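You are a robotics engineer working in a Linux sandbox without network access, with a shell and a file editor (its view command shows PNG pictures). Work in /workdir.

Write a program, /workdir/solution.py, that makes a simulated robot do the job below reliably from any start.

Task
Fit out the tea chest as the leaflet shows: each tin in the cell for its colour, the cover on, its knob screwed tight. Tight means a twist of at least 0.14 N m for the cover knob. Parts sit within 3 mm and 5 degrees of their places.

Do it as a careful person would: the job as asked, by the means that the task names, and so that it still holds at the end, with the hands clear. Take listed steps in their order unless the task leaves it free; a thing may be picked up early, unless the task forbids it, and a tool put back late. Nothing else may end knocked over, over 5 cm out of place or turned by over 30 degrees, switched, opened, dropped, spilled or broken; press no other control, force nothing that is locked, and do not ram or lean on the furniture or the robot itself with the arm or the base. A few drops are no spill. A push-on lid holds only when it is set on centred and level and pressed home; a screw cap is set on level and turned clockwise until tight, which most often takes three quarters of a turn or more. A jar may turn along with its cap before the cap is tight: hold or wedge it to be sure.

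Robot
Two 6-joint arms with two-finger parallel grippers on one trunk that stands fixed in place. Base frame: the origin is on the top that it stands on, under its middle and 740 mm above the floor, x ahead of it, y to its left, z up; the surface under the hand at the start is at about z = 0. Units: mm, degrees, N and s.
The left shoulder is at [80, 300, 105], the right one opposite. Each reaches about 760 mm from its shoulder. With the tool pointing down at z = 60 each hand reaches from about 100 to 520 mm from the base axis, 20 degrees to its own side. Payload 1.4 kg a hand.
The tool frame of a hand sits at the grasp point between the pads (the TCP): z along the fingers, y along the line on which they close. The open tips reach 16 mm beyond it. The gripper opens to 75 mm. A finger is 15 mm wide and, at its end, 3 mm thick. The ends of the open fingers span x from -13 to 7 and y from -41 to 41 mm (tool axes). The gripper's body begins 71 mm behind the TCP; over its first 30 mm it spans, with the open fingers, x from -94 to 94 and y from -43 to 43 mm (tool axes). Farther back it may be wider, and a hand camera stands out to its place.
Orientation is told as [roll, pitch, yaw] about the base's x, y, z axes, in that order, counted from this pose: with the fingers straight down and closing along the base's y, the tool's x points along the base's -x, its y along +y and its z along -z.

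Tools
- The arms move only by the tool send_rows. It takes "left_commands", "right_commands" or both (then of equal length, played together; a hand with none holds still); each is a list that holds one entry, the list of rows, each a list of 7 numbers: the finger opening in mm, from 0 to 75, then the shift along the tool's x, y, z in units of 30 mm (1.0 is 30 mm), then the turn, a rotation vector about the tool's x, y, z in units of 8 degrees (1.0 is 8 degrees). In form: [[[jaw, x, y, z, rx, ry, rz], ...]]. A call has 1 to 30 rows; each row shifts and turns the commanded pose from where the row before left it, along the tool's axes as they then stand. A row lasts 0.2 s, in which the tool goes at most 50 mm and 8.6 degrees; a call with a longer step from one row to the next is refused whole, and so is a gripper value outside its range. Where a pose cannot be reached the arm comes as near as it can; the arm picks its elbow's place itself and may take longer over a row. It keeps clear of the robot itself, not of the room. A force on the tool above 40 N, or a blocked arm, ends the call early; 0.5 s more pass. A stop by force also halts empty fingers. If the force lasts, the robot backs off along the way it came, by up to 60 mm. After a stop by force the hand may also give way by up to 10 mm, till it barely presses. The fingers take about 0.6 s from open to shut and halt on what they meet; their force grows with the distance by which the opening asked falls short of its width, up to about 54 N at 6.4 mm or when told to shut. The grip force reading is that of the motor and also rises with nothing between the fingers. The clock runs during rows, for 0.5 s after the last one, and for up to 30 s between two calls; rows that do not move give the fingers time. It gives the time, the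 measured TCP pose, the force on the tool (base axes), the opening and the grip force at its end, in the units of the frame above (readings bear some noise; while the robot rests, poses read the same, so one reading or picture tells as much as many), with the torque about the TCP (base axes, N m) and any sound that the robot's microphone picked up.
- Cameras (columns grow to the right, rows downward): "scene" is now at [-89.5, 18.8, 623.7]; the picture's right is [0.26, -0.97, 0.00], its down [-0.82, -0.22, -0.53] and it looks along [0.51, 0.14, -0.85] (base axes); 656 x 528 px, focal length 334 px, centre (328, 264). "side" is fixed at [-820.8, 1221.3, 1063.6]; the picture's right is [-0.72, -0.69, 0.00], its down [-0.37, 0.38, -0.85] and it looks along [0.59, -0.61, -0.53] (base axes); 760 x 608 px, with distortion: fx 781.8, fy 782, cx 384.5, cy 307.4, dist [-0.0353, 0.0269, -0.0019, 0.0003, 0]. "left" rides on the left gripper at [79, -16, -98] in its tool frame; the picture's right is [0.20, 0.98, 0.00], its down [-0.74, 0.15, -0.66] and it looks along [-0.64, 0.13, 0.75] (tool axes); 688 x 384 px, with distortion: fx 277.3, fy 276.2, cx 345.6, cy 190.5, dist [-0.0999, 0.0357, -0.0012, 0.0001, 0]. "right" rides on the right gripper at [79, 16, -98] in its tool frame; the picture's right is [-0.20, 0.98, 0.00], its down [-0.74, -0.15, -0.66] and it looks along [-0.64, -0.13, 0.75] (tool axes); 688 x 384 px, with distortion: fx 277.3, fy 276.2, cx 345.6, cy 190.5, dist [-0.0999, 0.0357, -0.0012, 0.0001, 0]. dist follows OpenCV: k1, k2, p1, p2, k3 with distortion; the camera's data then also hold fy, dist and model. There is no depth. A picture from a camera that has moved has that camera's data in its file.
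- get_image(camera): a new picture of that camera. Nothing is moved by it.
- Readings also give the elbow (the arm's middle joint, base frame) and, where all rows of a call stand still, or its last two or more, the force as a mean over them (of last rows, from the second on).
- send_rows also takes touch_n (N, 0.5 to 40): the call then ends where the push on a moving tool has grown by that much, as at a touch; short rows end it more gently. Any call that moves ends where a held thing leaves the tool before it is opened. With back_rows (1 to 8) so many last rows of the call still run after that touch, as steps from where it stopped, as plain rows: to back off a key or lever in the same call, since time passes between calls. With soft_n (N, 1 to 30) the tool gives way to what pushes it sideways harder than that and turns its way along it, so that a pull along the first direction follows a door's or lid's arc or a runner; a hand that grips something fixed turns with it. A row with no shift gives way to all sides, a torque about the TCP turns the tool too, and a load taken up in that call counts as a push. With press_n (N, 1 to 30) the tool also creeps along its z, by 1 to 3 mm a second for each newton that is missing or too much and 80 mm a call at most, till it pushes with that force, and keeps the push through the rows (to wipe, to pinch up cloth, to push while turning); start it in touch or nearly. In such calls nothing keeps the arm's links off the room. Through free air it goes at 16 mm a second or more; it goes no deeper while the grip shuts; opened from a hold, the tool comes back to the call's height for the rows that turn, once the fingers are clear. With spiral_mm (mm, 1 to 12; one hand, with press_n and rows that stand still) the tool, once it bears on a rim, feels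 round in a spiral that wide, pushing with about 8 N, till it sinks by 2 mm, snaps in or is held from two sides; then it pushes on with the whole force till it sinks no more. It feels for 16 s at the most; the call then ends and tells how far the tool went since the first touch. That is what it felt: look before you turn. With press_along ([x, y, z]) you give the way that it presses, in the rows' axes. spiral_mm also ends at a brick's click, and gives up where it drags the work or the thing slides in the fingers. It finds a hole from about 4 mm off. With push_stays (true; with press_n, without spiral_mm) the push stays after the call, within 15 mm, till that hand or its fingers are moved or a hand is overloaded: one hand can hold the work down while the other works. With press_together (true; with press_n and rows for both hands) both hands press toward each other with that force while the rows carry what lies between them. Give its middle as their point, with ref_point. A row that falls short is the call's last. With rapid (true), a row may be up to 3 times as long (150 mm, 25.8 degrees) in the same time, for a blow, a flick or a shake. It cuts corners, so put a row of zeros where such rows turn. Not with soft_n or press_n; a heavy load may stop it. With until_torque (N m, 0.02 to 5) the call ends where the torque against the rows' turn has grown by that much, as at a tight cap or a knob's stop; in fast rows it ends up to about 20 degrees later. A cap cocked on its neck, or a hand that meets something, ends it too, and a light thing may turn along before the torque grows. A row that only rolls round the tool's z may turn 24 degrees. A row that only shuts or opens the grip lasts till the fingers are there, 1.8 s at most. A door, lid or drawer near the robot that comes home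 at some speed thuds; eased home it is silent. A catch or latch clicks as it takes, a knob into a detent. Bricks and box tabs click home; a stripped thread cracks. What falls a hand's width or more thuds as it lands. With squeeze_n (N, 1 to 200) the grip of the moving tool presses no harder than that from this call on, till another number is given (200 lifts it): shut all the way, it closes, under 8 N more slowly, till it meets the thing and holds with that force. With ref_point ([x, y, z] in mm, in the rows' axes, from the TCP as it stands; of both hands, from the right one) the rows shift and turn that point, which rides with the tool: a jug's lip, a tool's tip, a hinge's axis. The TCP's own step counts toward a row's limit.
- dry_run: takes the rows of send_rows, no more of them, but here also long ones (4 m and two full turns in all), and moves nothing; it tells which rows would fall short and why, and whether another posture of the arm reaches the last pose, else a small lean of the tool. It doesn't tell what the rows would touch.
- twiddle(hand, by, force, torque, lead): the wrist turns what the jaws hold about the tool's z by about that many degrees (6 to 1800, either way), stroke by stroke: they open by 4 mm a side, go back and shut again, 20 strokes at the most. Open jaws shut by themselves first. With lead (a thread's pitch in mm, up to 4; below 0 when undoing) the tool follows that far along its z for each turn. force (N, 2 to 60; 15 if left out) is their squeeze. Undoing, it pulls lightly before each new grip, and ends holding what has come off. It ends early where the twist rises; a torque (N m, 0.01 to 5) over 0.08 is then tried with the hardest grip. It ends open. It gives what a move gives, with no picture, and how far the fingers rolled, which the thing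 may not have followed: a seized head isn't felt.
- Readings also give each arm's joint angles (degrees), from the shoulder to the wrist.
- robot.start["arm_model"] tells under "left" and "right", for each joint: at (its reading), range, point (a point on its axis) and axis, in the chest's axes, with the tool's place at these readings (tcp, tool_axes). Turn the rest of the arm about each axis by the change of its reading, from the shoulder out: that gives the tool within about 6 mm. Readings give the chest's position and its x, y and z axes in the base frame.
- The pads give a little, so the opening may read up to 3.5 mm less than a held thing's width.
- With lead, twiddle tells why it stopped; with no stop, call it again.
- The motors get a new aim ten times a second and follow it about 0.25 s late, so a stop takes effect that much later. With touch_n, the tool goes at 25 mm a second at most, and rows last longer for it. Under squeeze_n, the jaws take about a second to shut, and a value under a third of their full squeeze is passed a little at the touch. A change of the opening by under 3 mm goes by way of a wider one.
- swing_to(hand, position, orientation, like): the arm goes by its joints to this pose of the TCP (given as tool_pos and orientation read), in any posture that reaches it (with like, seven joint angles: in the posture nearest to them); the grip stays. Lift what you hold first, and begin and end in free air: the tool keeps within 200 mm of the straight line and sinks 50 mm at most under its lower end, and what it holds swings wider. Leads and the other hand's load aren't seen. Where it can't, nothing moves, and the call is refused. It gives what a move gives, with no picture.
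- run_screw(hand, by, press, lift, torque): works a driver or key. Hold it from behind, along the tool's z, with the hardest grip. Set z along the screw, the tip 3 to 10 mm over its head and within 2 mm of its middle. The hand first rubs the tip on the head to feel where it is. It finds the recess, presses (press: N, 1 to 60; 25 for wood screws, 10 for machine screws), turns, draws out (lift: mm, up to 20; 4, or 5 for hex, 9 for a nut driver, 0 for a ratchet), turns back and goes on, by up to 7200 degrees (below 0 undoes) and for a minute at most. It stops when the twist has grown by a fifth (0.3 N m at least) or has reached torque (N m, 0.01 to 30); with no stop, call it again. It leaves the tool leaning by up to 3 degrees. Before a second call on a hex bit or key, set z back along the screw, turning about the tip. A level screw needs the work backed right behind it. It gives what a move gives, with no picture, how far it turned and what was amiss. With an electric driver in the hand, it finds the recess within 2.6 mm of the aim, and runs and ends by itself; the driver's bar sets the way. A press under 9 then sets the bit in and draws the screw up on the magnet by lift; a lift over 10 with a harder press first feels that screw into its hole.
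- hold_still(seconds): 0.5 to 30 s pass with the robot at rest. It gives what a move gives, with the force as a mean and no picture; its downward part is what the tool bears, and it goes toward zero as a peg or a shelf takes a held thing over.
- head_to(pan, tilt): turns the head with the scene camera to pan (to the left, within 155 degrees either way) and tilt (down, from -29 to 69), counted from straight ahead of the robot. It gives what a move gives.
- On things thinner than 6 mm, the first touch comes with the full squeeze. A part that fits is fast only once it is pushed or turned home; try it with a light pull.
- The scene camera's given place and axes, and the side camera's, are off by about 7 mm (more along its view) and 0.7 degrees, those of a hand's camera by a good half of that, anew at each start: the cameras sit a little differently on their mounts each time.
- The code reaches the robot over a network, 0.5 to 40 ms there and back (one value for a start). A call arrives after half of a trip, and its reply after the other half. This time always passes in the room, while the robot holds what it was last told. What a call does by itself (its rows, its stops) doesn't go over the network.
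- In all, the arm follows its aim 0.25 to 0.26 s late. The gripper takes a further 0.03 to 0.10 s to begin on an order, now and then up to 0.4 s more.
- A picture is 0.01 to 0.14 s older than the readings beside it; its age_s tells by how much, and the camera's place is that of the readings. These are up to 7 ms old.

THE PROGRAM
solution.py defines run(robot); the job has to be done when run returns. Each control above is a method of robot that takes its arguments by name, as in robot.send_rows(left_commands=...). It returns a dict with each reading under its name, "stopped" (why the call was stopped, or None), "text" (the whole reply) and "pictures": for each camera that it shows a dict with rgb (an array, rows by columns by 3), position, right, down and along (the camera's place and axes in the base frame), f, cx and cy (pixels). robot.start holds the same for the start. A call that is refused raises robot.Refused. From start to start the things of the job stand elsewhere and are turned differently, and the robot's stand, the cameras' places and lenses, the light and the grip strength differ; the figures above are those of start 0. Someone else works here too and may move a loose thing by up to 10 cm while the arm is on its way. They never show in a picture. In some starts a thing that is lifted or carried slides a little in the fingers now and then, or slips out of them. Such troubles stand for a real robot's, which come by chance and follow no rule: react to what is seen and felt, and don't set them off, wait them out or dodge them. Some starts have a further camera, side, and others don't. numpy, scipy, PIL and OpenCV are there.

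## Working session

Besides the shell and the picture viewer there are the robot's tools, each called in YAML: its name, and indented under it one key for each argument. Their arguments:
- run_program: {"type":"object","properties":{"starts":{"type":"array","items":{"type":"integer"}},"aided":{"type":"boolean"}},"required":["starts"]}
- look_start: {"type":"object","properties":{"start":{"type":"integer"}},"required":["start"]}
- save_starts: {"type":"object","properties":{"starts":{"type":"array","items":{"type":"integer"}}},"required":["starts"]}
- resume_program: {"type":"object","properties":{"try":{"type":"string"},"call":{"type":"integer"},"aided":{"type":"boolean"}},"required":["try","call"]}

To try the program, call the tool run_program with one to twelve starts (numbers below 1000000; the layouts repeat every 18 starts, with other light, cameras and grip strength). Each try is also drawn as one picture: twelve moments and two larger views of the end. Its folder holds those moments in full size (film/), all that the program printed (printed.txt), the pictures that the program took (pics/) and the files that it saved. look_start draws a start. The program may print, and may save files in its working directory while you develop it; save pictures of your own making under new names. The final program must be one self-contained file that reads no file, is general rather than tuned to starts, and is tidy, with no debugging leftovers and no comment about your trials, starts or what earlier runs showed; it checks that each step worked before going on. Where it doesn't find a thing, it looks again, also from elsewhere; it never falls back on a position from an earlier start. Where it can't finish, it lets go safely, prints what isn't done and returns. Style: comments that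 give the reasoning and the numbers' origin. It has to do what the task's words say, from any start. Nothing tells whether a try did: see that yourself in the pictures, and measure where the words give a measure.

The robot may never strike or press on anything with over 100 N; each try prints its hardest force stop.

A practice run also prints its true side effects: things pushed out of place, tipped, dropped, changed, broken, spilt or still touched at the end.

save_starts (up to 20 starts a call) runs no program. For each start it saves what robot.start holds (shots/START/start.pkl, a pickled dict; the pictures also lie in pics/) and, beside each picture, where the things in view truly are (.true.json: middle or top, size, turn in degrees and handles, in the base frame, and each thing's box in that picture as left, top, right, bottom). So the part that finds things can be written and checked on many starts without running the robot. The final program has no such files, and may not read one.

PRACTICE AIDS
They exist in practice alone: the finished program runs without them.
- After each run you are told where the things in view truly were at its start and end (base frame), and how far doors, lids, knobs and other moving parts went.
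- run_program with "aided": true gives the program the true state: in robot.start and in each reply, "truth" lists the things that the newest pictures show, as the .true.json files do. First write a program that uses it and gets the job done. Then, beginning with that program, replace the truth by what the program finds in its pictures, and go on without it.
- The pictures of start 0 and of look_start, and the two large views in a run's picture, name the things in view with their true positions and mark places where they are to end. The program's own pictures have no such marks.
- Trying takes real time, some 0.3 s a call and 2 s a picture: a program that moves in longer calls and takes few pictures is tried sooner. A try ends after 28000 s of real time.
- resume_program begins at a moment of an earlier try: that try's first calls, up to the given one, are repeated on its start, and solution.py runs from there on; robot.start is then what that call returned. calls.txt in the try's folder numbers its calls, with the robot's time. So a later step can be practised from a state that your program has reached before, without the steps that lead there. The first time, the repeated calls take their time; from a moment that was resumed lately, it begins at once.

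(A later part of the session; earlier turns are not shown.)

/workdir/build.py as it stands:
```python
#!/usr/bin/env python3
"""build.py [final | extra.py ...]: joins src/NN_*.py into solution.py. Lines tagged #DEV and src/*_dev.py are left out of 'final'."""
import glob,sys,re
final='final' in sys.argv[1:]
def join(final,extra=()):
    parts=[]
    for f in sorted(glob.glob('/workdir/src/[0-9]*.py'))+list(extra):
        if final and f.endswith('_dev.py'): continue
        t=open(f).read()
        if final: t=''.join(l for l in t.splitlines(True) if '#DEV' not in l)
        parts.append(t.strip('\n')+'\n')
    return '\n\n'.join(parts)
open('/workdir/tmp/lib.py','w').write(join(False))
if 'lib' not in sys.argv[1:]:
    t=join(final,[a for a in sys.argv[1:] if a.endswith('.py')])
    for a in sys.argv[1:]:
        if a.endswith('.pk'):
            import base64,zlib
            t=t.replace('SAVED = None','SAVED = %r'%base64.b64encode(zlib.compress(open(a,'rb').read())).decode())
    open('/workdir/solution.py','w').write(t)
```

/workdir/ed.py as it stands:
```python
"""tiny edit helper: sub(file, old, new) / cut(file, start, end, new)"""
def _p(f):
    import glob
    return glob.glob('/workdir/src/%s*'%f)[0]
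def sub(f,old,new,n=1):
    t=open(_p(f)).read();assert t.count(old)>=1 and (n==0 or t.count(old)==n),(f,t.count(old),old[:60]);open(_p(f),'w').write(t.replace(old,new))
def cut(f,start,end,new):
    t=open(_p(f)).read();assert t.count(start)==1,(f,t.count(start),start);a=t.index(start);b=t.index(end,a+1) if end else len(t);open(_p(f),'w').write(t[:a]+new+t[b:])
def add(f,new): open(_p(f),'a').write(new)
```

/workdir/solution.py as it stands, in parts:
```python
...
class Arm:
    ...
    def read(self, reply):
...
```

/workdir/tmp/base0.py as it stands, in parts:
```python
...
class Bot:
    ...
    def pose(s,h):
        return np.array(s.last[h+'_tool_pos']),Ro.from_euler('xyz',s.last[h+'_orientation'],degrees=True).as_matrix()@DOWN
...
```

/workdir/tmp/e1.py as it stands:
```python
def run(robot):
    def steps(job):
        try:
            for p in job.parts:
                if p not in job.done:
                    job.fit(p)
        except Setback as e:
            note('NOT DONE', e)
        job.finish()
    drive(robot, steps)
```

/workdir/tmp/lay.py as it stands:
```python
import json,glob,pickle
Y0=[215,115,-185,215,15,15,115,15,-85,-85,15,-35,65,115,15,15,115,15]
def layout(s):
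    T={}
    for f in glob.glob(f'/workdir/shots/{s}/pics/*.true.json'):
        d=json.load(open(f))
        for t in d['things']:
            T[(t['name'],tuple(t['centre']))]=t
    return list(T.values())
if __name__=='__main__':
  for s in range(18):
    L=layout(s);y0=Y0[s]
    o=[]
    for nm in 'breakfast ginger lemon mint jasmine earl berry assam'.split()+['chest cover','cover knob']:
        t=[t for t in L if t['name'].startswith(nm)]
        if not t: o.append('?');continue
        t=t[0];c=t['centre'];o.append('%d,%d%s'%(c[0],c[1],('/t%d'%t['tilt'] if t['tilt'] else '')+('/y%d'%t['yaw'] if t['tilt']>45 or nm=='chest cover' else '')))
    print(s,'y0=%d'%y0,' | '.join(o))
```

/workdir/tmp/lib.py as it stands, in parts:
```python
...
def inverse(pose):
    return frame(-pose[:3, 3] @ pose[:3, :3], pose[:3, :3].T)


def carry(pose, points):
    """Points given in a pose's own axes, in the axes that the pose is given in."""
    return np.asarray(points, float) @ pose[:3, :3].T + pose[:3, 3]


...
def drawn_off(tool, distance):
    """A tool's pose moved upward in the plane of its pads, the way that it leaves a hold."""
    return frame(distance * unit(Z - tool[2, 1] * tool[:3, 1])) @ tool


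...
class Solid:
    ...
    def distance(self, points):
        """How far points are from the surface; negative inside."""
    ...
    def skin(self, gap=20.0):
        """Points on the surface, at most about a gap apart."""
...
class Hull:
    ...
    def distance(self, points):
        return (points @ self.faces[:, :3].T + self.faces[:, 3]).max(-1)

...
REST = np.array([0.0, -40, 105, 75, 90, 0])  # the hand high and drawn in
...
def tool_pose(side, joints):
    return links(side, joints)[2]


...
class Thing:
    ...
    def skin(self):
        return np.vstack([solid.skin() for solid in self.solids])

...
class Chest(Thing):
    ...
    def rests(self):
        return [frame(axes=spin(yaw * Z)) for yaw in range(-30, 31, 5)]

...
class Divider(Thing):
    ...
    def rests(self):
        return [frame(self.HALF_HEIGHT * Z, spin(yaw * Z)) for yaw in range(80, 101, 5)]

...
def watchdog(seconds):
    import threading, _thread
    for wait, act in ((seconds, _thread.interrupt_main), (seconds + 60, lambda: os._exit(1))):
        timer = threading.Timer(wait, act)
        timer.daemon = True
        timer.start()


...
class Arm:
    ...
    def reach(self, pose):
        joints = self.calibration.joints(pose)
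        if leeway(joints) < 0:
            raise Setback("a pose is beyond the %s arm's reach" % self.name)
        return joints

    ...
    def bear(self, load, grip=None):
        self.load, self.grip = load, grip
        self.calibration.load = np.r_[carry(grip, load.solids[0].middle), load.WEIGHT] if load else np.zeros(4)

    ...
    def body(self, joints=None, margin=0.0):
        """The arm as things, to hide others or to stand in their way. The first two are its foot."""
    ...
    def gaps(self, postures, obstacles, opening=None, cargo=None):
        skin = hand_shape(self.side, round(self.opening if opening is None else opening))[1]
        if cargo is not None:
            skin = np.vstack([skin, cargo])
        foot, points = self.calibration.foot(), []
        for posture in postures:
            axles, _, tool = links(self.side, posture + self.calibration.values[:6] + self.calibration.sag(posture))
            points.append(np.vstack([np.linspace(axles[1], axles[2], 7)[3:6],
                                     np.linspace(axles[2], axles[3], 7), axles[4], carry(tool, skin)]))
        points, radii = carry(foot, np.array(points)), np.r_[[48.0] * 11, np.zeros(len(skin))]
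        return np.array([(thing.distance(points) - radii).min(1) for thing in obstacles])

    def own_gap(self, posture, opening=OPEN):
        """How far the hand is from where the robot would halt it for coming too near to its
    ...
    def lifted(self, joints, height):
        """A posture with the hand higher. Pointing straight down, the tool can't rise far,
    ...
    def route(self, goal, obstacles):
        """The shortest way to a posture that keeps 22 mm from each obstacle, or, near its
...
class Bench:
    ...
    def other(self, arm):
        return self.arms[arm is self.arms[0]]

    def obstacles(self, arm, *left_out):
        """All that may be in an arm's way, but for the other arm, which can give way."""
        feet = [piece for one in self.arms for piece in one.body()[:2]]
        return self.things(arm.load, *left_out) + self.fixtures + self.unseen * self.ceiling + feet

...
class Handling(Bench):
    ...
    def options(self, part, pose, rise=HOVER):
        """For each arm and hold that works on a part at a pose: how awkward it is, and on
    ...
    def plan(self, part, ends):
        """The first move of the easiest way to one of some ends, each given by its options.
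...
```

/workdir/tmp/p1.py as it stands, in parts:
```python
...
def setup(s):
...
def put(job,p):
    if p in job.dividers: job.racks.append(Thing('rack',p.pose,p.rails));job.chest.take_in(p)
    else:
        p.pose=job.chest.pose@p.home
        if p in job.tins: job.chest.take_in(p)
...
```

```bash
cd /workdir && cat src/45_dev.py; cat tmp/p1.py; cat tmp/off.py; cat sm lg
```

```text
import pickle, time, os, resource
cv2.setNumThreads(1)
np.set_printoptions(precision=2, suppress=True, linewidth=200)
DEV = dict(n=0, sketch=False, dir='.', clock=0, calls=0)


def watchdog(seconds):
    import threading, _thread
    for wait, act in ((seconds, _thread.interrupt_main), (seconds + 60, lambda: os._exit(1))):
        timer = threading.Timer(wait, act)
        timer.daemon = True
        timer.start()


def note(*a):
    with open(DEV['dir'] + '/log.txt', 'a') as f:
        print('[%d %.0f]' % (DEV['calls'], DEV['clock']), *a, file=f)


def drawn(fit, view, s=2):
    im = cv2.resize((np.clip(view.rgb[..., ::-1] * 1.2, 0, 1) ** .8 * 255).astype(np.uint8), None, fx=s, fy=s, interpolation=cv2.INTER_CUBIC)
    t = Trace(view, fit.thing, fit.pose, fit.others, 4)
    if len(t.kinds):
        o, sc, _ = t.peaks(1.2)
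        for p, a, b in zip(t.pixels, o, sc):
            cv2.circle(im, tuple(int(v) for v in ((p + .5) * s - .5) * 16), 16, (0, 255, 0) if abs(a) < 1.2 and b > .4 else (0, 0, 255), -1, cv2.LINE_AA, 4)
    cv2.putText(im, '%s n%d %.2f' % (fit.thing.name, fit.count, fit.share), (5, im.shape[0] - 8), 0, .8, (0, 255, 255), 2)
    return im


def sketch(fit):
    if DEV['sketch']:
        DEV['n'] += 1
        cv2.imwrite('%s/f%03d_%03d_%s.jpg' % (DEV['dir'], DEV['calls'], DEV['n'], fit.thing.name.replace(' ', '')), drawn(fit, fit.views[-1]), [cv2.IMWRITE_JPEG_QUALITY, 85])


PLAIN = ('stopped', 'text', 'clock', 'truth', 'pictures', 'chest position', 'chest axes', 'head pan, tilt', 'taken')


class Watched:
    def __init__(self, robot):
        self.robot, self.start, self.Refused = robot, robot.start, robot.Refused
        DEV['truth'] = robot.start.get('truth')
        DEV['t0'] = time.time()

    def __getattr__(self, name):
        def call(**kw):
            DEV['calls'] += 1
            reply = getattr(self.robot, name)(**kw)
            DEV['truth'] = reply.get('truth') or DEV['truth']
            watch_truth(reply)
            DEV['clock'] = reply.get('clock', DEV['clock'])
            odd = {k: v for k, v in reply.items() if k not in PLAIN and not k.startswith(('left_', 'right_')) and 'allow a turn' not in k}
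            if odd or reply['stopped']:
                note('REPLY', name, reply['stopped'], odd)
            return reply
        return call


def heard(arm):
    with open('moves.txt', 'a') as f:
        print(DEV['calls'], arm.name[0], 'at', arm.tool[:3, 3].round(1), 'q', arm.joints.round(0), 'lag', arm.aim - arm.joints, 'F', arm.force.round(1), 'M', arm.moment, 'w', arm.opening, file=f)


def keep(arm, view, picture):
    pickle.dump(dict(picture={k: v for k, v in picture.items() if k != 'rgb'}, pose=view.pose, truth=DEV['truth'], arms=[(a.side, a.joints, a.opening, a.calibration.values) for a in DEV['job'].arms], **(dict(tool=arm.tool, side=arm.side, opening=arm.opening, joints=arm.joints, lean=arm.lean, values=arm.calibration.values) if arm else {})), open('v%03d.pkl' % DEV['calls'], 'wb'))


def truth(name):
    name = {'cover': 'chest cover', 'tea chest': 'tea chest'}.get(name, name.split()[0])
    return [(t['centre'], t['yaw'], t['tilt']) for t in DEV['truth'] or [] if name in t['name']]


def watch_truth(reply):
    for t in reply.get('truth') or []:
        if 'short' not in t['name']:
            last = DEV.setdefault('last', {}).get(t['name'])
            DEV['last'][t['name']] = t['centre']
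            job = DEV.get('job')
            handled = [p.name.split()[0] for p in getattr(job, 'handled', []) + [a.load for a in getattr(job, 'arms', []) if a.load]]
            if last is not None and length(np.subtract(last, t['centre'])) > 5 and {'chest cover': 'cover', 'cover knob': 'knob'}.get(t['name'], t['name'].split()[0]) not in handled:
                note('TRUTH moved', t['name'], last, t['centre'], t['yaw'], t['tilt'])
    for arm in getattr(DEV.get('job'), 'arms', []):
        if arm.load:
            DEV['job'].handled = [arm.load]


class Saver(pickle.Pickler):
    def persistent_id(self, obj):
        if isinstance(obj, Watched):
            return ('robot',)
        if isinstance(obj, View):
            return ('view',)
        if isinstance(obj, type) and globals().get(obj.__name__) is obj:
            return ('class', obj.__name__)


def checkpoint(job, label):
    with open('ck_%d_%s.pk' % (DEV['calls'], label.replace(' ', '')), 'wb') as f:
        Saver(f).dump((job, DEV['calls']))
    note('CHECKPOINT', label, 'real %.0f cpu %.0f mem %.0f' % (time.time() - DEV['t0'], time.process_time(), resource.getrusage(0).ru_maxrss / 1024))


def restored(robot, data):
    import io, base64, zlib

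    class Loader(pickle.Unpickler):
        def persistent_load(self, key):
            return robot if key[0] == 'robot' else None if key[0] == 'view' else globals()[key[1]]
    job, DEV['calls'] = Loader(io.BytesIO(zlib.decompress(base64.b64decode(data)) if isinstance(data, str) else data)).load()
    robot.start.setdefault('pictures', {}).setdefault('scene', dict(position=[-90, 0, 620]))
    fresh = globals().get('Job', Bench)(robot)
    job.__class__ = fresh.__class__
    for a, b in zip(*[[j, *j.arms, *j.parts, *[a.calibration for a in j.arms]] for j in (job, fresh)]):
        for k, v in b.__dict__.items():
            if k not in a.__dict__ or k in ('home', 'colour', 'solids'):
                a.__dict__[k] = v
    job.views = []
    DEV['job'] = job
    return job


SAVED = None


def drive(robot, steps):
    import traceback
    robot = Watched(robot)
    watchdog(3000)
    try:
        if SAVED:
            job = restored(robot, SAVED)
        else:
            job = DEV['job'] = Job(robot)
            job.survey()
            checkpoint(job, 'cal')
        steps(job)
    except (Exception, KeyboardInterrupt):
        note(traceback.format_exc()[-900:])
    note('END real %.0f cpu %.0f' % (time.time() - DEV['t0'], time.process_time()))
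from off import *
from lay import Y0
import sys
def setup(s):
    job=Job(Fake(s));job.chest.pose=frame([338,Y0[s],8]);job.place_fixtures();job.unseen=[]
    for p in job.parts:
        if p in job.dividers:
            k=job.dividers.index(p);p.pose=frame([[478,338,293,248][k],Y0[s]+300*(k>0),27],spin(90*Z));continue
        T=true_of(s,p,job)
        c,t,y=T[0]
        if 45<t<135:
            y+=90
            if (spin(y*Z)@X)@(c-job.chest.place)<0: y+=180
        p.pose=frame(c,spin((y+90)*Z)) if p is job.cover else frame(c,spin((y+FLIP)*Z)@spin((t if t>45 else 0)*Y))
    return job
FLIP=int(os.environ.get('FLIP',0))
def routes(job,p,m):
    """'' if the ways to the hold and on to the goal exist"""
    arm=m.arm; out=''
    for a in job.arms: a.joints=REST.copy(); a.opening=a.jaw=60
    for a in job.arms: a.move=lambda way,speed,a=a: setattr(a,'joints',way[-1])
    try: job.travel(arm,arm.lifted(arm.reach(drawn_off(m.start@m.hold,38)),20))
    except Setback: out+='!A'
    arm.joints=arm.reach(drawn_off(m.start@m.hold,30)); arm.bear(p,inverse(m.hold)); arm.opening=p.openings(m.hold)[0]-8; arm.jaw=0
    try: job.travel(arm,arm.reach(drawn_off(m.goal@m.hold,p.ABOVE if m.is_last else 30)))
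    except Setback: out+='!B'
    arm.bear(None); return out
def brief(job,p):
    m=job.plan(p,[job.options(p,job.chest.pose@p.home,p.ABOVE)])
    if m.cost==np.inf: return 'FAIL'
    return '%s%d:%.0f%s'%(m.arm.name[0],angle_between(m.hold[:3,2],-Z)+.5,m.cost,'' if m.is_last else '>%d,%d,t%d'%(*m.goal[:2,3],angle_between(m.goal[:3,2],Z)))+routes(job,p,m)
def put(job,p):
    if p in job.dividers: job.racks.append(Thing('rack',p.pose,p.rails));job.chest.take_in(p)
    else:
        p.pose=job.chest.pose@p.home
        if p in job.tins: job.chest.take_in(p)
if __name__=='__main__':
  for s in map(int,sys.argv[1:]):
    job=setup(s);row=[];t0=time.time();note('START',s)
    for p in job.parts:
        row.append(brief(job,p)); put(job,p)
    print(s,Y0[s],' '.join(row),'%.0fs'%(time.time()-t0),flush=True)
from lib import *
import glob
from sheet import sheet
from lay import layout
from fake import Fake
class A(Arm):
    def __init__(s,side,joints,opening,values):
        s.side,s.joints,s.opening,s.lean=side,joints,opening,np.zeros(6);s.calibration=Calibration(side);s.calibration.values=values
def load(run,n,values=None):
    run=glob.glob('/workdir/runs/%s*'%run)[0]
    d=pickle.load(open('%s/v%03d.pkl'%(run,n),'rb'));N=sorted(int(f.split('/v')[-1][:-4]) for f in glob.glob(run+'/v*.pkl'));f=sorted(glob.glob(run+'/pics/*.png'),key=lambda f:int(f.split('/')[-1].split('_')[0]))[N.index(n)-len(N)]
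    d['picture']['rgb']=cv2.imread(f)[...,::-1].copy()
    arms=[A(*a) for a in d['arms']]
    if values and 'side' in d:
        c=Calibration(d['side']);c.values=values[d['side']];d['tool']=c.tool(d['joints'],d['lean']);d['pose']=d['tool']@c.mount()
    v=View(d['picture'],d['pose']);v.d=d;v.arms=arms;v.n=n
    v.screens=[Hand(d['side'],d['opening'],d['tool'])]+arms[d['side']>0].body() if 'side' in d else arms[0].body()+arms[1].body()
    return v
def numbers(run): return sorted(int(f.split('/v')[-1][:-4]) for f in glob.glob('/workdir/runs/%s*/v*.pkl'%run))
def img(v,s=2,g=.6): return cv2.resize((np.clip(v.rgb[...,::-1]*1.2,0,1)**g*255).astype(np.uint8),None,fx=s,fy=s,interpolation=cv2.INTER_CUBIC)
def dots(im,v,P,s=2,c=(0,255,0),r=1):
    for p in v.project(P): cv2.circle(im,tuple(int(x) for x in np.clip(((p+.5)*s-.5)*16,-1e6,1e6)),int(16*r),c,-1,cv2.LINE_AA,4)
def rect(v,o,a,b,ra,rb,s=4,grid=10,g=.5):
    A_,B_=np.meshgrid(np.arange(ra[0],ra[1],1/s),np.arange(rb[0],rb[1],1/s))
    im=sample(img(v,4,g),(v.project(o+A_[...,None]*a+B_[...,None]*b)+.5)*4-.5).copy()
    for x in range(-200,200,grid):
        for y in range(-200,200,grid):
            cv2.circle(im,(int((x-ra[0])*s),int((y-rb[0])*s)),2 if x==0 or y==0 else 1,(0,0,255) if x%(5*grid)==0 or y%(5*grid)==0 else (0,200,0),-1)
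    return im
def bench(run,label='cal'):
    f=sorted(glob.glob('/workdir/runs/%s*/ck_*_%s.pk'%(run,label)))[-1]
    job=restored(Fake(int(run.split('start')[1])%18),open(f,'rb').read());return job,DEV['calls']
def true_of(s,part,job):
    from lay import Y0
    key={'cover':'chest cover','knob':'cover knob'}.get(part.name,part.name.split()[0])
    L=[l for l in layout(s%18) if l['name'].startswith(key)]
    kit=job.board.pose
    return [(carry(kit,np.array(l['centre'])-[338,Y0[s%18],48*(part.name=='cover')]),l['tilt'],l['yaw']) for l in L]
#!/bin/bash
# sm run : short account of a batch
for d in /workdir/runs/$1*; do echo "== $(basename $d): $(grep -s CHECKPOINT $d/log.txt | grep -v 'held\|recover' | tail -1 | cut -d' ' -f1,2,4,5)"
grep -sE "SETBACK|TRUTH|REPLY|Error|Setback:|Missing:|Refused|confirm.*False|NOT DONE" $d/log.txt | sed 's/  */ /g; s/\.0\b//g; s/; the commanded pose is now the measured one//; s/REPLY send_rows stopped.*heard/heard/; s/, .stopped in.*//' | cut -c1-${W:-150} | head -${H:-14}; done
#!/bin/bash
# lg run [from-pattern]
f=$(ls -d /workdir/runs/$1*|tail -1)/log.txt
sed -n "/${2:-.}/,\$p" $f | grep -vE "borne|fingers|sight " | sed 's/  */ /g; s/\[ /[/g; s/ \]/]/g; s/array//g; s/\. / /g' | cut -c1-${3:-200}
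```

```bash
cd /workdir && cat src/30_vision.py; nproc; free -g
```

```text
# ---------------------------------------------------------------- measuring in pictures

# What a mark of a model looks like in a picture.
OUTLINE, DARK_INSIDE, LIGHT_INSIDE, CREASE, LIGHT_LINE, DARK_LINE, ANY_LINE = range(7)


def marks(points, tangents, outward, kind):
    """Marks are rows of ten numbers: a point, its edge's direction, the way out, the kind."""
    rows = np.empty((len(points), 10))
    rows[:, :3], rows[:, 3:6], rows[:, 6:9], rows[:, 9] = points, tangents, outward, kind
    return rows


def line_marks(a, b, outward, kind, gap=5.0):
    a, b = np.array(a, float), np.array(b, float)
    count = max(2, int(length(b - a) / gap))
    return marks(a + np.outer((np.arange(count) + 0.5) / count, b - a), unit(b - a), outward, kind)


def ring_marks(middle, radius, kind, count):
    spokes = circle(count)
    return marks(middle + radius * spokes, spokes[:, [1, 0, 2]] * [-1, 1, 0], spokes, kind)


def box_marks(box, eye, kind=OUTLINE, gap=5.0):
    """The outline of a box as an eye sees it."""
    eye = eye - box.middle
    rows = [np.empty((0, 10))]
    for along, one, other in ((X, Y, Z), (Y, Z, X), (Z, X, Y)):
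        for a, b in itertools.product((one, -one), (other, -other)):
            sees_a, sees_b = (eye @ n > abs(box.half @ n) for n in (a, b))
            if sees_a != sees_b:
                middle, reach = box.middle + (a + b) * box.half, along * box.half
                rows.append(line_marks(middle - reach, middle + reach, a + b, kind, gap))
    return np.vstack(rows)


def turned_marks(profile, eye, gap):
    """The outline of a turned shape, whose profile lists (radius, z) from foot to top."""
    corners = np.array([(0, profile[0][1]), *profile, (0, profile[-1][1])], float)
    normals = unit(np.diff(corners, axis=0)[:, ::-1] * [1, -1]) + [1e-9, 0]
    # Each face of the profile is in view up to this angle on either side of the eye.
    cosines = corners[:-1, 0] - normals[:, 1] / normals[:, 0] * (eye[2] - corners[:-1, 1])
    spreads = np.degrees(np.arccos(np.clip(cosines / (length(eye[:2]) + 1e-9), -1, 1)))
    rows = []
    for ends in (heading(eye) + spreads, heading(eye) - spreads):
        for face, (radius, z) in enumerate(profile, 1):
            arc = ends[face - 1:face + 1]
            spokes = circle(round(math.radians(np.ptp(arc)) * radius / gap), *arc)
            out, up = normals[face - 1] + normals[face]
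            rows.append(marks(radius * spokes + z * Z, spokes[:, [1, 0, 2]] * [-1, 1, 0],
                              out * spokes + up * Z, OUTLINE))
            if 0 < spreads[face] < 180 and corners[face + 1, 1] - z > gap:
                spoke = circle(1, ends[face], ends[face])[0]
                a, b = corners[face:face + 2] @ [spoke, Z]
                rows.append(line_marks(a, b, normals[face] @ [spoke, Z], OUTLINE, gap))
    rows = np.vstack(rows)
    # A mark with more of the shape before or behind it is no outline.
    rays = rows[:, :3] + np.linspace(-30, 30, 21)[:, None, None] * unit(rows[:, :3] - eye)
    radii = np.interp(rays[..., 2], corners[1:-1, 1], corners[1:-1, 0], 0, 0)
    return rows[(length(rays[..., :2]) > radii - 0.3).all(0)]


def sample(image, pixels):
    """An image's values at pixel places of any array shape."""
    flat = np.clip(pixels, -1e4, 1e4).astype(np.float32).reshape(-1, 2)
    count = len(flat)
    grid = np.resize(flat, (count // 1024 + 1, 1024, 2))  # remap wants a picture-like map
    values = cv2.remap(image, grid, None, cv2.INTER_LINEAR, borderMode=cv2.BORDER_REPLICATE)
    return values.reshape(-1, *image.shape[2:])[:count].reshape(pixels.shape[:-1] + image.shape[2:])


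class View:
    """A picture with its lens and the best known pose of its camera."""

    def __init__(self, picture, pose=None):
        self.pose = self.stated_pose(picture) if pose is None else pose
        self.focal = np.array([picture["f"], picture.get("fy", picture["f"])])
        self.centre = np.array([picture["cx"], picture["cy"]]) - 0.5  # to pixel middles
        self.lens = np.array(picture.get("dist", np.zeros(5)), float)
        self.size = np.array(picture["rgb"].shape[1::-1])
        self.raw = np.array(picture["rgb"], np.uint8)  # dozens of views are kept, so as bytes
        self.gains = self.white_balance()
        self.matches = {}
        self.screens = []  # the robot's own parts, which may stand in the way

    @staticmethod
    def stated_pose(picture):
        axes = np.array([picture["right"], picture["down"], picture["along"]], float).T
        return frame(picture["position"], spin(spin_of(axes)))

    def white_balance(self):
        """Gains that take out the colour cast. The board and the worktop are grey and white, and
        they make up most of the brighter half of what is seen of the work area."""
        rgb = self.raw.astype(np.float32)
        ground = np.mgrid[60:560:12, -560:620:12, 0:1].reshape(3, -1).T
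        seen = sample(rgb, self.project(ground[self.shows(ground)]))
        if len(seen) < 30:
            seen = rgb[::8, ::8].reshape(-1, 3)
        seen = seen[seen.min(1) >= np.percentile(seen.min(1), 60)]
        return 0.65 / np.maximum(np.median(seen, 0), 25)

    @property
    def rgb(self):
        return cv2.transform(self.raw.astype(np.float32), np.diag(self.gains))

    @property
    def hsv(self):
        return cv2.cvtColor(cv2.GaussianBlur(self.rgb, (0, 0), 0.8), cv2.COLOR_RGB2HSV)

    @property
    def eye(self):
        return self.pose[:3, 3]

    def grain(self):
        """Each pixel's edge as a vector at twice its angle, so that both sides of a line
        add up and clutter cancels. Its length goes from 0 (plain) to 1 (a clear edge)."""
        logs = cv2.GaussianBlur(np.log(self.rgb + 0.08), (0, 0), 0.8)
        across, down = np.gradient(logs, axis=(1, 0))
        doubled = np.dstack([(across ** 2 - down ** 2).sum(2), 2 * (across * down).sum(2)])
        return cv2.GaussianBlur(doubled / (length(doubled)[..., None] + 0.015 ** 2), (0, 0), 1.2)

    def project(self, points):
        local = (np.asarray(points, float) - self.eye) @ self.pose[:3, :3]
        depth = np.maximum(local[..., 2], 1e-3)
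        x, y = np.clip(local[..., 0] / depth, -9, 9), np.clip(local[..., 1] / depth, -9, 9)
        k1, k2, p1, p2, k3 = self.lens
        square = np.minimum(x * x + y * y, 3)  # the lens formula folds back outside the picture
        gain = 1 + square * (k1 + square * (k2 + square * k3))
        return self.centre + self.focal * np.stack(
            [x * gain + 2 * p1 * x * y + p2 * (square + 2 * x * x),
             y * gain + p1 * (square + 2 * y * y) + 2 * p2 * x * y], -1)

    def on_level(self, pixels, height):
        """Where the rays through pixels meet a level plane (far away if they never do)."""
        plain = (np.asarray(pixels, float).reshape(-1, 1, 2) - self.centre) / self.focal
        plain = cv2.undistortPoints(plain, np.eye(3), self.lens).reshape(-1, 2)
        rays = np.c_[plain, np.ones(len(plain))] @ self.pose[:3, :3].T
        return self.eye + rays * ((height - self.eye[2]) / np.minimum(rays[:, 2], -1e-3))[:, None]

    def shows(self, points, others=(), grow=2.0):
        """Which points lie in the picture and behind none of the other things."""
        pixels = self.project(points)
        seen = ((pixels > 4) & (pixels < self.size - 5)).all(-1)
        for other in others:
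            seen &= ~other.hides(self.eye, points, grow)
        return seen

    def unscreened(self):
        """For every eighth pixel, whether it sees past the robot to the worktop."""
        pixels = np.mgrid[:self.size[0]:8, :self.size[1]:8].T
        seen = self.shows(self.on_level(pixels, 30), self.screens, 0)
        return seen.reshape(pixels.shape[:2]).astype(np.float32)

    def sharpness(self, points):
        """The pixels to a mm at points near the worktop; 0 where they are out of sight."""
        pixels = self.project(points)
        border = np.clip(np.minimum(pixels, self.size - pixels).min(-1) / 30, 0, 1)
        return (self.focal[0] / length(points - self.eye) * border
                * sample(self.unscreened, pixels / 8))


class Trace:
    """A thing's marks in one view, with the picture's profile across each of them."""

    STEP = 0.5  # px between the samples of a profile

    def __init__(self, view, thing, pose, others, reach):
        rows = thing.facing_marks(carry(inverse(pose), view.eye))
        seen = view.shows(carry(pose, rows[:, :3]), [*others, *view.screens])
        rows, self.exposed = rows[seen], seen.sum() / max(len(seen), 1)
        self.points, self.kinds = rows[:, :3], rows[:, 9].astype(int)

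        def drift(ways):
            return (view.project(carry(pose, self.points + 0.01 * ways)) - self.pixels) / 0.01

        self.pixels = view.project(carry(pose, self.points))
        normals = unit(drift(rows[:, 3:6])[:, ::-1] * [1, -1])
        self.normals = normals * np.sign((normals * drift(rows[:, 6:9])).sum(1) + 1e-9)[:, None]
        # How many pixels each mark moves outward for each mm and degree of the pose.
        ways = [X, Y, Z] + [np.radians(np.cross(axis, self.points)) for axis in (X, Y, Z)]
        self.slopes = np.stack([(drift(way) * self.normals).sum(1) for way in ways], 1)
        self.offsets = np.arange(-round(reach) - 4, round(reach) + 4.1, self.STEP)
        self.rate(view, thing)

    def rate(self, view, thing):
        """Scores each place on each profile from 0 to 1 for how well it fits the mark's kind."""
        places = self.pixels[:, None] + self.offsets[:, None] * self.normals[:, None]
        aside = self.normals[:, None, ::-1] * [1, -1]
        colours = sample(view.rgb, np.array([places - aside, places, places + aside])).mean(0)
        # A camera blurs light, not grey values, so edges are placed with gamma 2.2 undone.
        edge = length(gaussian_filter1d(colours ** 2.2, 1.6, 1, order=1))
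        logs = np.log(colours + 0.08)
        step = gaussian_filter1d(logs, 1.6, 1, order=1) / self.STEP
        bend = gaussian_filter1d(logs - logs.mean(1, keepdims=True), 2.2, 1, order=2) / self.STEP ** 2
        like = sample(thing.likeness(view), places)
        inside, outside = np.roll(like, 5, 1), np.roll(like, -5, 1)
        slant = 0.5 * length(step)  # the shoulder of a step is no line
        strengths = np.array([length(step) * (0.3 + 0.7 * inside) * (1 - thing.distinct * outside),
                              1.7 * step.mean(2), -1.7 * step.mean(2), length(step),
                              -1.7 * bend.mean(2) - slant, 1.7 * bend.mean(2) - slant,
                              length(bend) - slant])
        each = np.arange(len(self.kinds))
        self.strength = np.maximum(strengths[self.kinds, each], 0)
        self.strength[:, :6] = self.strength[:, -6:] = 0
        # A change of 3 % a pixel is about three times the cameras' grain.
        self.score = self.strength ** 2 / (self.strength ** 2 + 0.03 ** 2)
        self.sharp = np.where((self.kinds < LIGHT_LINE)[:, None], edge, length(bend))
        self.rising = np.tanh(8 * step.mean(2)) * (self.kinds < LIGHT_LINE)[:, None]

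    def support(self, changes, slack):
        """The summed score of the marks for each of many changes of the pose."""
        score = self.score * np.sqrt(self.strength / (maximum_filter1d(self.strength, 9, 1) + 1e-6))
        score = gaussian_filter1d(maximum_filter1d(score, 1 + 2 * int(slack), 1), slack, 1)
        at = np.rint((changes @ self.slopes.T - self.offsets[0]) / self.STEP).astype(int)
        return score[np.arange(len(score)), np.clip(at, 0, len(self.offsets) - 1)].sum(1)

    def peaks(self, width):
        """For each mark: the offset of its best edge nearby, its score, and its sense."""
        each = np.arange(len(self.kinds))
        at = (self.strength * np.exp(-0.5 * (self.offsets / width) ** 2)).argmax(1)
        score, rising = self.score[each, at], self.rising[each, at]
        around = np.clip(at, 4, len(self.offsets) - 5)[:, None] + np.arange(-3, 4)
        at = around[each, self.sharp[each[:, None], around].argmax(1)]
        low, top, high = (self.sharp[each, at + k] for k in (-1, 0, 1))
        between = np.clip((high - low) / (2 * np.maximum(2 * top - low - high, 1e-9)), -0.5, 0.5)
        return self.offsets[at] + between * self.STEP, score, rising


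class Fit:
    """A thing's pose, fitted to its edges in some views.

    doubt: how far off the first guess may be (one sigma, in the thing's own axes).
    Afterwards, count tells how many marks were found where the pose puts them, share
    which part of the marks in view that is, and spread the covariance of the pose.
    """

    NOISE = 0.5  # px; thrice the scatter of a mark, as neighbouring marks err together

    def __init__(self, thing, views, guess, doubt, others=()):
        self.thing, self.views, self.others = thing, views, others
        self.guess, self.doubt = guess, np.array(doubt, float)
        self.pose, self.count, self.share, self.exposed = guess, 0, 0.0, 0.0
        self.spread = np.diag(self.doubt ** 2)
        for scale in (1.0, 0.3):
            self.search(scale)
        for width in (2.0, 1.5, 1.2):
            self.polish(width)
        sketch(self)  #DEV

    def traces(self, reach):
        traces = [Trace(view, self.thing, self.pose, self.others, reach) for view in self.views]
        return [trace for trace in traces if len(trace.kinds)]

    def search(self, scale):
        """Tries many poses at once and closes in on the best, so stray edges don't mislead."""
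        slopes = [trace.slopes for trace in self.traces(1)]
        if not slopes:
            return
        slopes = np.vstack(slopes)
        traces = self.traces(np.clip(2.5 * scale * length(slopes * self.doubt).max(), 3, 45))
        so_far = change_between(self.guess, self.pose)
        dice = np.random.default_rng(0)
        changes = dice.normal(size=(2500, 6)) * self.doubt * scale * 1.2
        for _ in range(6):
            slack = np.clip((changes @ slopes.T).std(0).mean() / 2.5, 1, 6)
            worth = sum(trace.support(changes, slack) for trace in traces)
            worth -= 0.004 * len(slopes) * (((so_far + changes) / self.doubt) ** 2).sum(1)
            best = changes[np.argsort(-worth)[:25]]
            scatter = dice.normal(size=(700, 25)) @ (best - best.mean(0)) / 5
            changes = np.vstack([best, best[dice.integers(10, size=700)] + 0.7 * scatter])
        self.pose = nudged(self.pose, best[0])

    def polish(self, width):
        """Robust least squares. A seventh unknown takes up how far light bleeds into dark."""
        traces = self.traces(4)
        if not traces:
            return
        offsets, scores, rising = np.hstack([trace.peaks(width) for trace in traces])
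        slopes = np.c_[np.vstack([trace.slopes for trace in traces]), rising]
        firmness = 1 / np.r_[self.doubt, 0.15] ** 2
        so_far = np.r_[change_between(self.guess, self.pose), 0]
        change = np.zeros(7)
        for _ in range(6):
            misses = offsets - slopes @ change
            weights = scores / (1 + (misses / (0.7 * width)) ** 2) ** 2 / self.NOISE ** 2
            spread = np.linalg.inv(slopes.T * weights @ slopes + np.diag(firmness))
            change = spread @ (slopes.T @ (weights * offsets) - firmness * so_far)
        self.pose, self.spread = nudged(self.pose, change), spread[:6, :6]
        self.found = (np.abs(misses) < 1.2) & (scores > 0.4)
        self.kinds = np.hstack([trace.kinds for trace in traces])
        self.exposed = max(trace.exposed for trace in traces)
        self.count, self.share = int(self.found.sum()), float(self.found.mean())

    def merit(self):
        """From 0 to 1: how well both edges and colour bear the pose out."""
        probes = carry(self.pose, self.thing.probes)
        likes = np.hstack([self.thing.probe(view, probes)[view.shows(probes, [*self.others, *view.screens])]
                           for view in self.views])
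        colour = min(1, likes.mean() / 0.7) if len(likes) else 0.7
        return self.share * colour * min(1, self.exposed / 0.4)


def promise(thing, view, points):
    """How much there is of both a thing's colour and of edges about some points."""
    blur = min(20, 14 * view.focal[0] / np.median(length(points - view.eye)))
    return sample(np.sqrt(cv2.blur(length(view.grain), (int(3.5 * blur),) * 2).clip(0, 0.2))
                  * cv2.GaussianBlur(thing.likeness(view), (0, 0), blur / 3), view.project(points))


def resemblance(thing, view, rest, places):
    """How well a thing's edges and colour match a view, for places that lie close together."""
    pose = frame(places.mean(0)) @ rest
    rows = thing.facing_marks(carry(inverse(pose), view.eye))
    rows = rows[::1 + len(rows) // 60]
    x, y = unit(view.project(carry(pose, rows[:, :3] + 0.1 * rows[:, 3:6]))
                - view.project(carry(pose, rows[:, :3]))).T
    grain = sample(view.grain, view.project(places[:, None] + carry(rest, rows[:, :3])))
    return ((grain * np.c_[y * y - x * x, -2 * x * y]).sum(2).mean(1)
            * thing.probe(view, places[:, None] + carry(rest, thing.probes)).mean(1))


def guesses_for(thing, views, rests, places, others=()):
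    """The likeliest few poses of a thing that rests at one of many places, clear of others.
    Views count by their sharpness, and a place that few of them show counts for less."""
    for other in others:
        places = places[other.distance(places + 10 * Z) > 12]
    middles = places + carry(rests[0], thing.probes).mean(0)
    weights = np.array([view.sharpness(middles) for view in views])
    hope = sum(weight * promise(thing, view, middles) for weight, view in zip(weights, views))
    hope = hope / (weights.sum(0) + 0.5)
    numbers = np.floor(places[:, :2] / 80) @ [1, 100]  # within a tile, the thing looks alike
    tiles = sorted((np.flatnonzero(numbers == number) for number in np.unique(numbers[hope > 0.01])),
                   key=lambda tile: -hope[tile].max())
    found = []
    for tile in tiles[:thing.TILES]:
        tile = tile[hope[tile] > 0.4 * hope[tile].max()]
        group, weight = places[tile], weights[:, tile]
        best = [k for k in np.argsort(-weight.sum(1))[:6] if weight[k].any()]
        # Views disagree by some millimetres, so a place also profits from its neighbours.
        gaps, neighbours = KDTree(group).query(group, range(1, min(len(group), 13) + 1))
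        for rest in rests:
            worth = sum(weight[k] * (resemblance(thing, views[k], rest, group)[neighbours]
                                     * np.exp(-(gaps / 10) ** 2)).max(1) for k in best)
            worth = worth / (weight[best].sum(0) + 0.5)
            found.append((worth.max(), frame(group[worth.argmax()]) @ rest))
    found.sort(key=lambda entry: -entry[0])
    poses = []
    for worth, pose in found:
        if len(poses) == 5 or worth < 0.5 * found[0][0] and poses:
            break
        if not (any(thing.is_near(pose, other, 15, 25) for other in poses)
                or any(thing.clashes(pose, other) for other in others)):
            poses.append(pose)
    return poses


def borne_out(thing, views, guess, others):
    """Fits a guess in each of its four best views. Gives their joint merit and the pose."""
    points = carry(guess, thing.probes)
    weights = np.array([(view.sharpness(points) * view.shows(points, others)).mean() for view in views])
    best = [k for k in np.argsort(-weights)[:4] if weights[k] > 0.1]
    fits = [Fit(thing, [views[k]], guess, thing.DOUBT, others) for k in best]
    merits = weights[best] * [fit.merit for fit in fits]
    if not merits.any():
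        return 0.0, guess
    change = np.average([change_between(guess, fit.pose) for fit in fits], 0, merits ** 3)
    note('  borne', thing.name, guess[:3, 3].round(), round(angle_between(guess[:3, 2], Z)), np.array(best), weights[best], merits / weights[best], '-> %.2f' % (merits.sum() / (weights[best].sum() + 0.3)))  #DEV
    return merits.sum() / (weights[best].sum() + 0.3), nudged(guess, change)
2
               total        used        free      shared  buff/cache   available
Mem:               3           0           3           0           0           3
Swap:              0           0           0
```

```bash
cd /workdir && ./build.py lib && cd tmp && cat > q1.py <<'EOF'
from p1 import *
watchdog(400)
job=setup(14)
for p in job.parts:
    if p.name.startswith('ginger'): break
    put(job,p)
m=job.plan(p,[job.options(p,job.chest.pose@p.home,p.ABOVE)])
arm=m.arm
print(arm.name,p.place,m.goal[:3,3],m.cost)
for a in job.arms: a.joints=REST.copy(); a.opening=a.jaw=60
arm.joints=arm.reach(drawn_off(m.start@m.hold,30)); arm.bear(p,inverse(m.hold)); arm.opening=47; arm.jaw=0
goal=arm.reach(drawn_off(m.goal@m.hold,p.ABOVE))
print(arm.joints,goal)
obs=job.obstacles(arm)+job.other(arm).body(REST,20)
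cargo=carry(arm.grip,p.skin())
g=arm.gaps([arm.joints,goal],obs,47,cargo)
for o,x in zip(obs,g): print(o.name,x.round())
print([arm.own_gap(j,47) for j in (arm.joints,goal)])
for e in (arm.joints,goal):
    for h in (30,60,100,170):
        l=arm.lifted(e,h);print(h,l.round(),tool_pose(arm.side,l)[:3,3].round(),arm.own_gap(l,47),arm.gaps([l],obs,47,cargo).min())
print(arm.route(goal,obs))
EOF
OMP_NUM_THREADS=1 python3 q1.py
```

```text
right [ 183. -285.   39.] [366.  43.  53.] 7.160430045922208
[ -6.25 -16.37 126.2   79.03  85.92  23.43] [ 40.01  36.51  55.2   83.91  80.41 110.29]
tea chest [168.   8.]
lemon tin [238. 251.]
mint tin [ 41. 135.]
jasmine tin [ 95. 177.]
earl grey tin [154. 284.]
berry tin [ 69. 131.]
assam tin [61. 98.]
cover [565. 207.]
knob [457. 180.]
rack [329.  92.]
rack [555. 220.]
rack [546. 227.]
rack [535. 243.]
worktop [34. 68.]
mast [232. 214.]
mast [233. 218.]
mast [258. 321.]
board [26. 60.]
leaflet [309. 160.]
walls [226. 283.]
arm's plate [453. 293.]
arm [465. 286.]
arm's plate [ 69. 162.]
arm [39. 33.]
arm's plate [433. 273.]
arm [445. 266.]
arm [448. 259.]
arm [476. 278.]
arm [469. 215.]
hand [366. 112.]
[np.float64(34.03228717133007), np.float64(139.33843903396632)]
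30 [ -6. -17. 120.  86.  86.  23.] [ 182. -284.  132.] 33.85150487502965 38.48558647528449
60 [-14. -35. 121.  85.  80.  16.] [ 172. -285.  160.] 32.81253209404862 20.060990632330046
100 [-13. -34. 112.  84.  77.  17.] [ 198. -282.  198.] 54.52984860757202 21.709666766340845
170 [-19. -37. 101.  85.  69.  14.] [ 212. -280.  263.] 70.91801620161424 18.15695003993895
30 [ 40.  33.  55.  84.  80. 110.] [364.  44. 171.] 138.86976670616244 13.612371573594526
60 [ 39.  30.  54.  84.  79. 110.] [362.  42. 200.] 135.9346626135008 33.67458437912042
100 [ 39.  23.  58.  79.  78. 110.] [359.  39. 240.] 150.18356871654512 35.78419468930325
170 [ 38.  22.  45.  85.  76. 110.] [356.  35. 308.] 115.60378161009046 36.099859812995405
None
```

```bash
cd /workdir && cat > tmp/x.py <<'EOF'
from ed import *
sub('50','np.linspace(axles[1], axles[2], 7)[3:6]','np.linspace(axles[1], axles[2], 7)[4:6]')
sub('50','[48.0] * 11','[48.0] * 10')
sub('30','''    for other in others:
        places = places[other.distance(places + 10 * Z) > 12]
    middles = places + carry(rests[0], thing.probes).mean(0)
''','''    middle = carry(rests[0], thing.probes).mean(0)
    for other in others:
        places = places[other.distance(places + middle) > 12]
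    middles = places + middle
''')
EOF
PYTHONPATH=. python3 tmp/x.py; ./build.py lib; cd tmp; (OMP_NUM_THREADS=1 timeout 500 python3 p1.py 14 1 2 5 8 3 > o1.txt &  OMP_NUM_THREADS=1 timeout 500 python3 p1.py 11 15 16 0 6 9 > o2.txt; wait); cat o1.txt o2.txt
```

```text
14 15 l15:6 l5:3 l5:4 l10:4 r30:7 r20:7 r15:5 r5:3 r15:6 r20:11 r15:8 r15:8 l20:4 l15:4 26s
1 115 l5:4 l5:4 l5:3 l5:3 r45:13 l5:4 r20:7 l15:4 FAIL r5:11>152,-59,t0 r5:11>152,-59,t0 r40:19>152,-59,t0 l20:4 l10:4 37s
2 -185 r5:3 r15:7 r10:4 r10:4 r15:4 r0:3 r55:16 r5:3 r20:6 r45:24>168,-655,t0 r15:7 r15:7 r40:9 r10:3 32s
5 15 l20:5 l5:3 l5:4 l10:4 r30:8 l15:4 r10:5 r10:3 r90:23>196,-483,t90 r20:11 r5:18>156,-51,t0 r15:7 l25:5 l155:52>368,493,t179 81s
8 -85 r5:4 l10:4 l20:7 r25:9 r10:9 r10:4 r5:3 r90:23>196,-583,t90 r10:3 r120:39>152,-63,t90 r15:7 r10:9 l35:7 r15:4 101s
3 215 l5:3 l5:3 l5:3 l5:3 l40:12 l10:3 l10:3 l20:5 l5:3 l25:11 r15:13>152,69,t0 l5:6 l25:5 l10:4 32s
11 -35 r15:5 l5:4 l10:4 l20:7 r20:5 r15:4 r10:3 r10:4 l45:19 r15:8 r15:7 r15:7 l25:5 r15:4 29s
15 15 l15:6 l5:4 l5:4 l10:4 l5:4 r90:24>280,-483,t90 r15:4 r90:23>384,-475,t90 l10:3 r20:11 r15:8 r15:7 l20:4 l15:5 88s
16 115 l10:3 l5:4 l5:3 l5:3 r45:14 l10:3 r20:7 l15:4 r40:13 r5:12>156,-119,t0 r90:31>152,-59,t90 r15:10 l25:5 l10:4 69s
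0 215 l5:3 l5:4 l5:3 l5:3 l5:3 l5:3 l10:4 l10:3 l25:6 r5:12>156,-103,t0 l5:5 l5:5 l20:4 l10:3 35s
6 115 l10:3 l5:3 l5:3 l5:3 r45:14 r35:10 l15:4 l10:3 l35:9 r5:11>152,-59,t0 r5:12>152,-59,t0 r15:10 l20:4 l10:4 33s
9 -85 r5:4 l10:6 l20:7 r25:9 r15:4 r10:3 r10:3 r5:3 r10:3 r15:8 r15:7 r15:7 l35:7 l30:7 31s
```

```bash
cd /workdir && ./build.py tmp/e1.py && python3 -c "import ast;ast.parse(open('solution.py').read())"
```

```text
(no output)
```

run_program:
  starts: [18,21]
  aided: true

```text
start 18: the program ran to its end; ended at 991 s after 600 calls; force stops 0; side effects: none; picture: runs/025_start18/film.png
truly, at the start (base frame, mm): long divider middle [478.0, 215.0, 27.0], turned -90.0 degrees; short divider middle [248.0, 515.0, 27.0], turned -90.0 degrees; short divider middle [293.0, 515.0, 27.0], turned -90.0 degrees; short divider middle [338.0, 515.0, 27.0], turned -90.0 degrees; breakfast tea tin middle [126.0, 46.0, 35.0], turned 77.0 degrees; ginger tea tin middle [184.0, 146.0, 39.0], turned 102.0 degrees; lemon tea tin middle [103.0, -155.0, 35.0], turned -39.0 degrees; mint tea tin middle [367.0, 40.0, 43.0], turned 157.0 degrees; jasmine tea tin middle [443.0, -28.0, 43.0], turned -178.0 degrees; earl grey tea tin middle [246.0, -280.0, 35.0], turned 57.0 degrees; berry tea tin middle [294.0, -55.0, 43.0], turned -80.0 degrees; assam tea tin middle [206.0, 0.0, 43.0], turned 179.0 degrees; chest cover middle [443.0, 507.0, 56.0], turned -90.0 degrees; cover knob middle [119.0, 503.0, 16.0], turned -10.0 degrees; tea chest middle [338.0, 215.0, 33.0], turned -90.0 degrees; prep board middle [363.0, 215.0, 11.0], turned -90.0 degrees
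truly, at the end (base frame, mm): long divider middle [337.0, 215.0, 37.0], turned 90.0 degrees; short divider middle [338.0, 214.0, 37.0], turned 180.0 degrees; short divider middle [338.0, 271.0, 37.0], turned 180.0 degrees; short divider middle [337.0, 158.0, 37.0], turned -180.0 degrees; breakfast tea tin middle [363.0, 299.0, 53.0], turned 146.0 degrees; ginger tea tin middle [364.0, 243.0, 53.0], turned -19.0 degrees; lemon tea tin middle [364.0, 186.0, 53.0], turned -111.0 degrees; mint tea tin middle [365.0, 131.0, 53.0], turned 169.0 degrees; jasmine tea tin middle [310.0, 297.0, 53.0], turned -153.0 degrees; earl grey tea tin middle [308.0, 243.0, 53.0], turned 174.0 degrees; berry tea tin middle [308.0, 187.0, 53.0], turned -45.0 degrees; assam tea tin middle [308.0, 131.0, 53.0], turned -146.0 degrees; chest cover middle [338.0, 214.0, 66.0], turned -91.0 degrees; cover knob middle [338.0, 214.0, 117.0], turned -55.0 degrees; tea chest middle [338.0, 215.0, 33.0], turned -90.0 degrees; prep board middle [363.0, 215.0, 11.0], turned -90.0 degrees

start 21: the program ran to its end; ended at 1181 s after 695 calls; force stops 0; side effects: none; picture: runs/025_start21/film.png
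truly, at the start (base frame, mm): long divider middle [478.0, 215.0, 27.0], turned -90.0 degrees; short divider middle [248.0, 515.0, 27.0], turned -90.0 degrees; short divider middle [293.0, 515.0, 27.0], turned -90.0 degrees; short divider middle [338.0, 515.0, 27.0], turned -90.0 degrees; breakfast tea tin middle [337.0, -200.0, 43.0], turned -178.0 degrees; ginger tea tin middle [336.0, -12.0, 43.0], turned 73.0 degrees; lemon tea tin middle [216.0, -55.0, 43.0], turned 54.0 degrees; mint tea tin middle [310.0, -106.0, 43.0], turned -126.0 degrees; jasmine tea tin middle [138.0, 28.0, 35.0], turned -27.0 degrees; earl grey tea tin middle [482.0, 15.0, 43.0], turned -95.0 degrees; berry tea tin middle [518.0, -138.0, 43.0], turned 101.0 degrees; assam tea tin middle [171.0, 272.0, 35.0], turned -84.0 degrees; chest cover middle [449.0, 578.0, 56.0], turned 105.0 degrees; cover knob middle [352.0, 387.0, 24.0], turned 136.0 degrees; tea chest middle [338.0, 215.0, 33.0], turned -90.0 degrees; prep board middle [363.0, 215.0, 11.0], turned -90.0 degrees
truly, at the end (base frame, mm): long divider middle [339.0, 215.0, 37.0], turned -90.0 degrees; short divider middle [338.0, 159.0, 37.0], turned 180.0 degrees; short divider middle [338.0, 272.0, 37.0], turned -180.0 degrees; short divider middle [338.0, 216.0, 37.0], turned 180.0 degrees; breakfast tea tin middle [368.0, 299.0, 53.0], turned -171.0 degrees; ginger tea tin middle [367.0, 246.0, 53.0], turned 53.0 degrees; lemon tea tin middle [364.0, 188.0, 53.0], turned 84.0 degrees; mint tea tin middle [364.0, 132.0, 53.0], turned -118.0 degrees; jasmine tea tin middle [309.0, 298.0, 53.0], turned 17.0 degrees; earl grey tea tin middle [312.0, 244.0, 53.0], turned -119.0 degrees; berry tea tin middle [312.0, 190.0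, 53.0], turned 124.0 degrees; assam tea tin middle [311.0, 132.0, 53.0], turned 121.0 degrees; chest cover middle [338.0, 216.0, 66.0], turned 89.0 degrees; cover knob middle [338.0, 216.0, 117.0], turned 135.0 degrees; tea chest middle [338.0, 215.0, 33.0], turned -90.0 degrees; prep board middle [363.0, 215.0, 11.0], turned -90.0 degrees
```

```bash
cd /workdir && ./sm 025; tail -n1 runs/025*/log.txt
```

```text
== 025_start18: [598 988] knob real
[38 68] REPLY send_rows None {'right hand out of reach, approached as far as the arm can': 'row 4 (row 4: the arm would meet the other arm; short by 1
== 025_start21: [694 1179] knob real
[371 611] REPLY send_rows stopped in row 5 (left hand): the held thing left the tool {'stopped in row 5 (left hand)': 'the held thing left the tool; t
[371 611] SETBACK the ginger tin isn't where it was expected [([335, -10, 43], 77, 0)]
[530 848] SETBACK no hold brings the assam tin to its place [([171, 272, 35], -84, 0)]
==> runs/025_start18/log.txt <==
[600 991] END real 767 cpu 172

==> runs/025_start21/log.txt <==
[695 1181] END real 920 cpu 231
```

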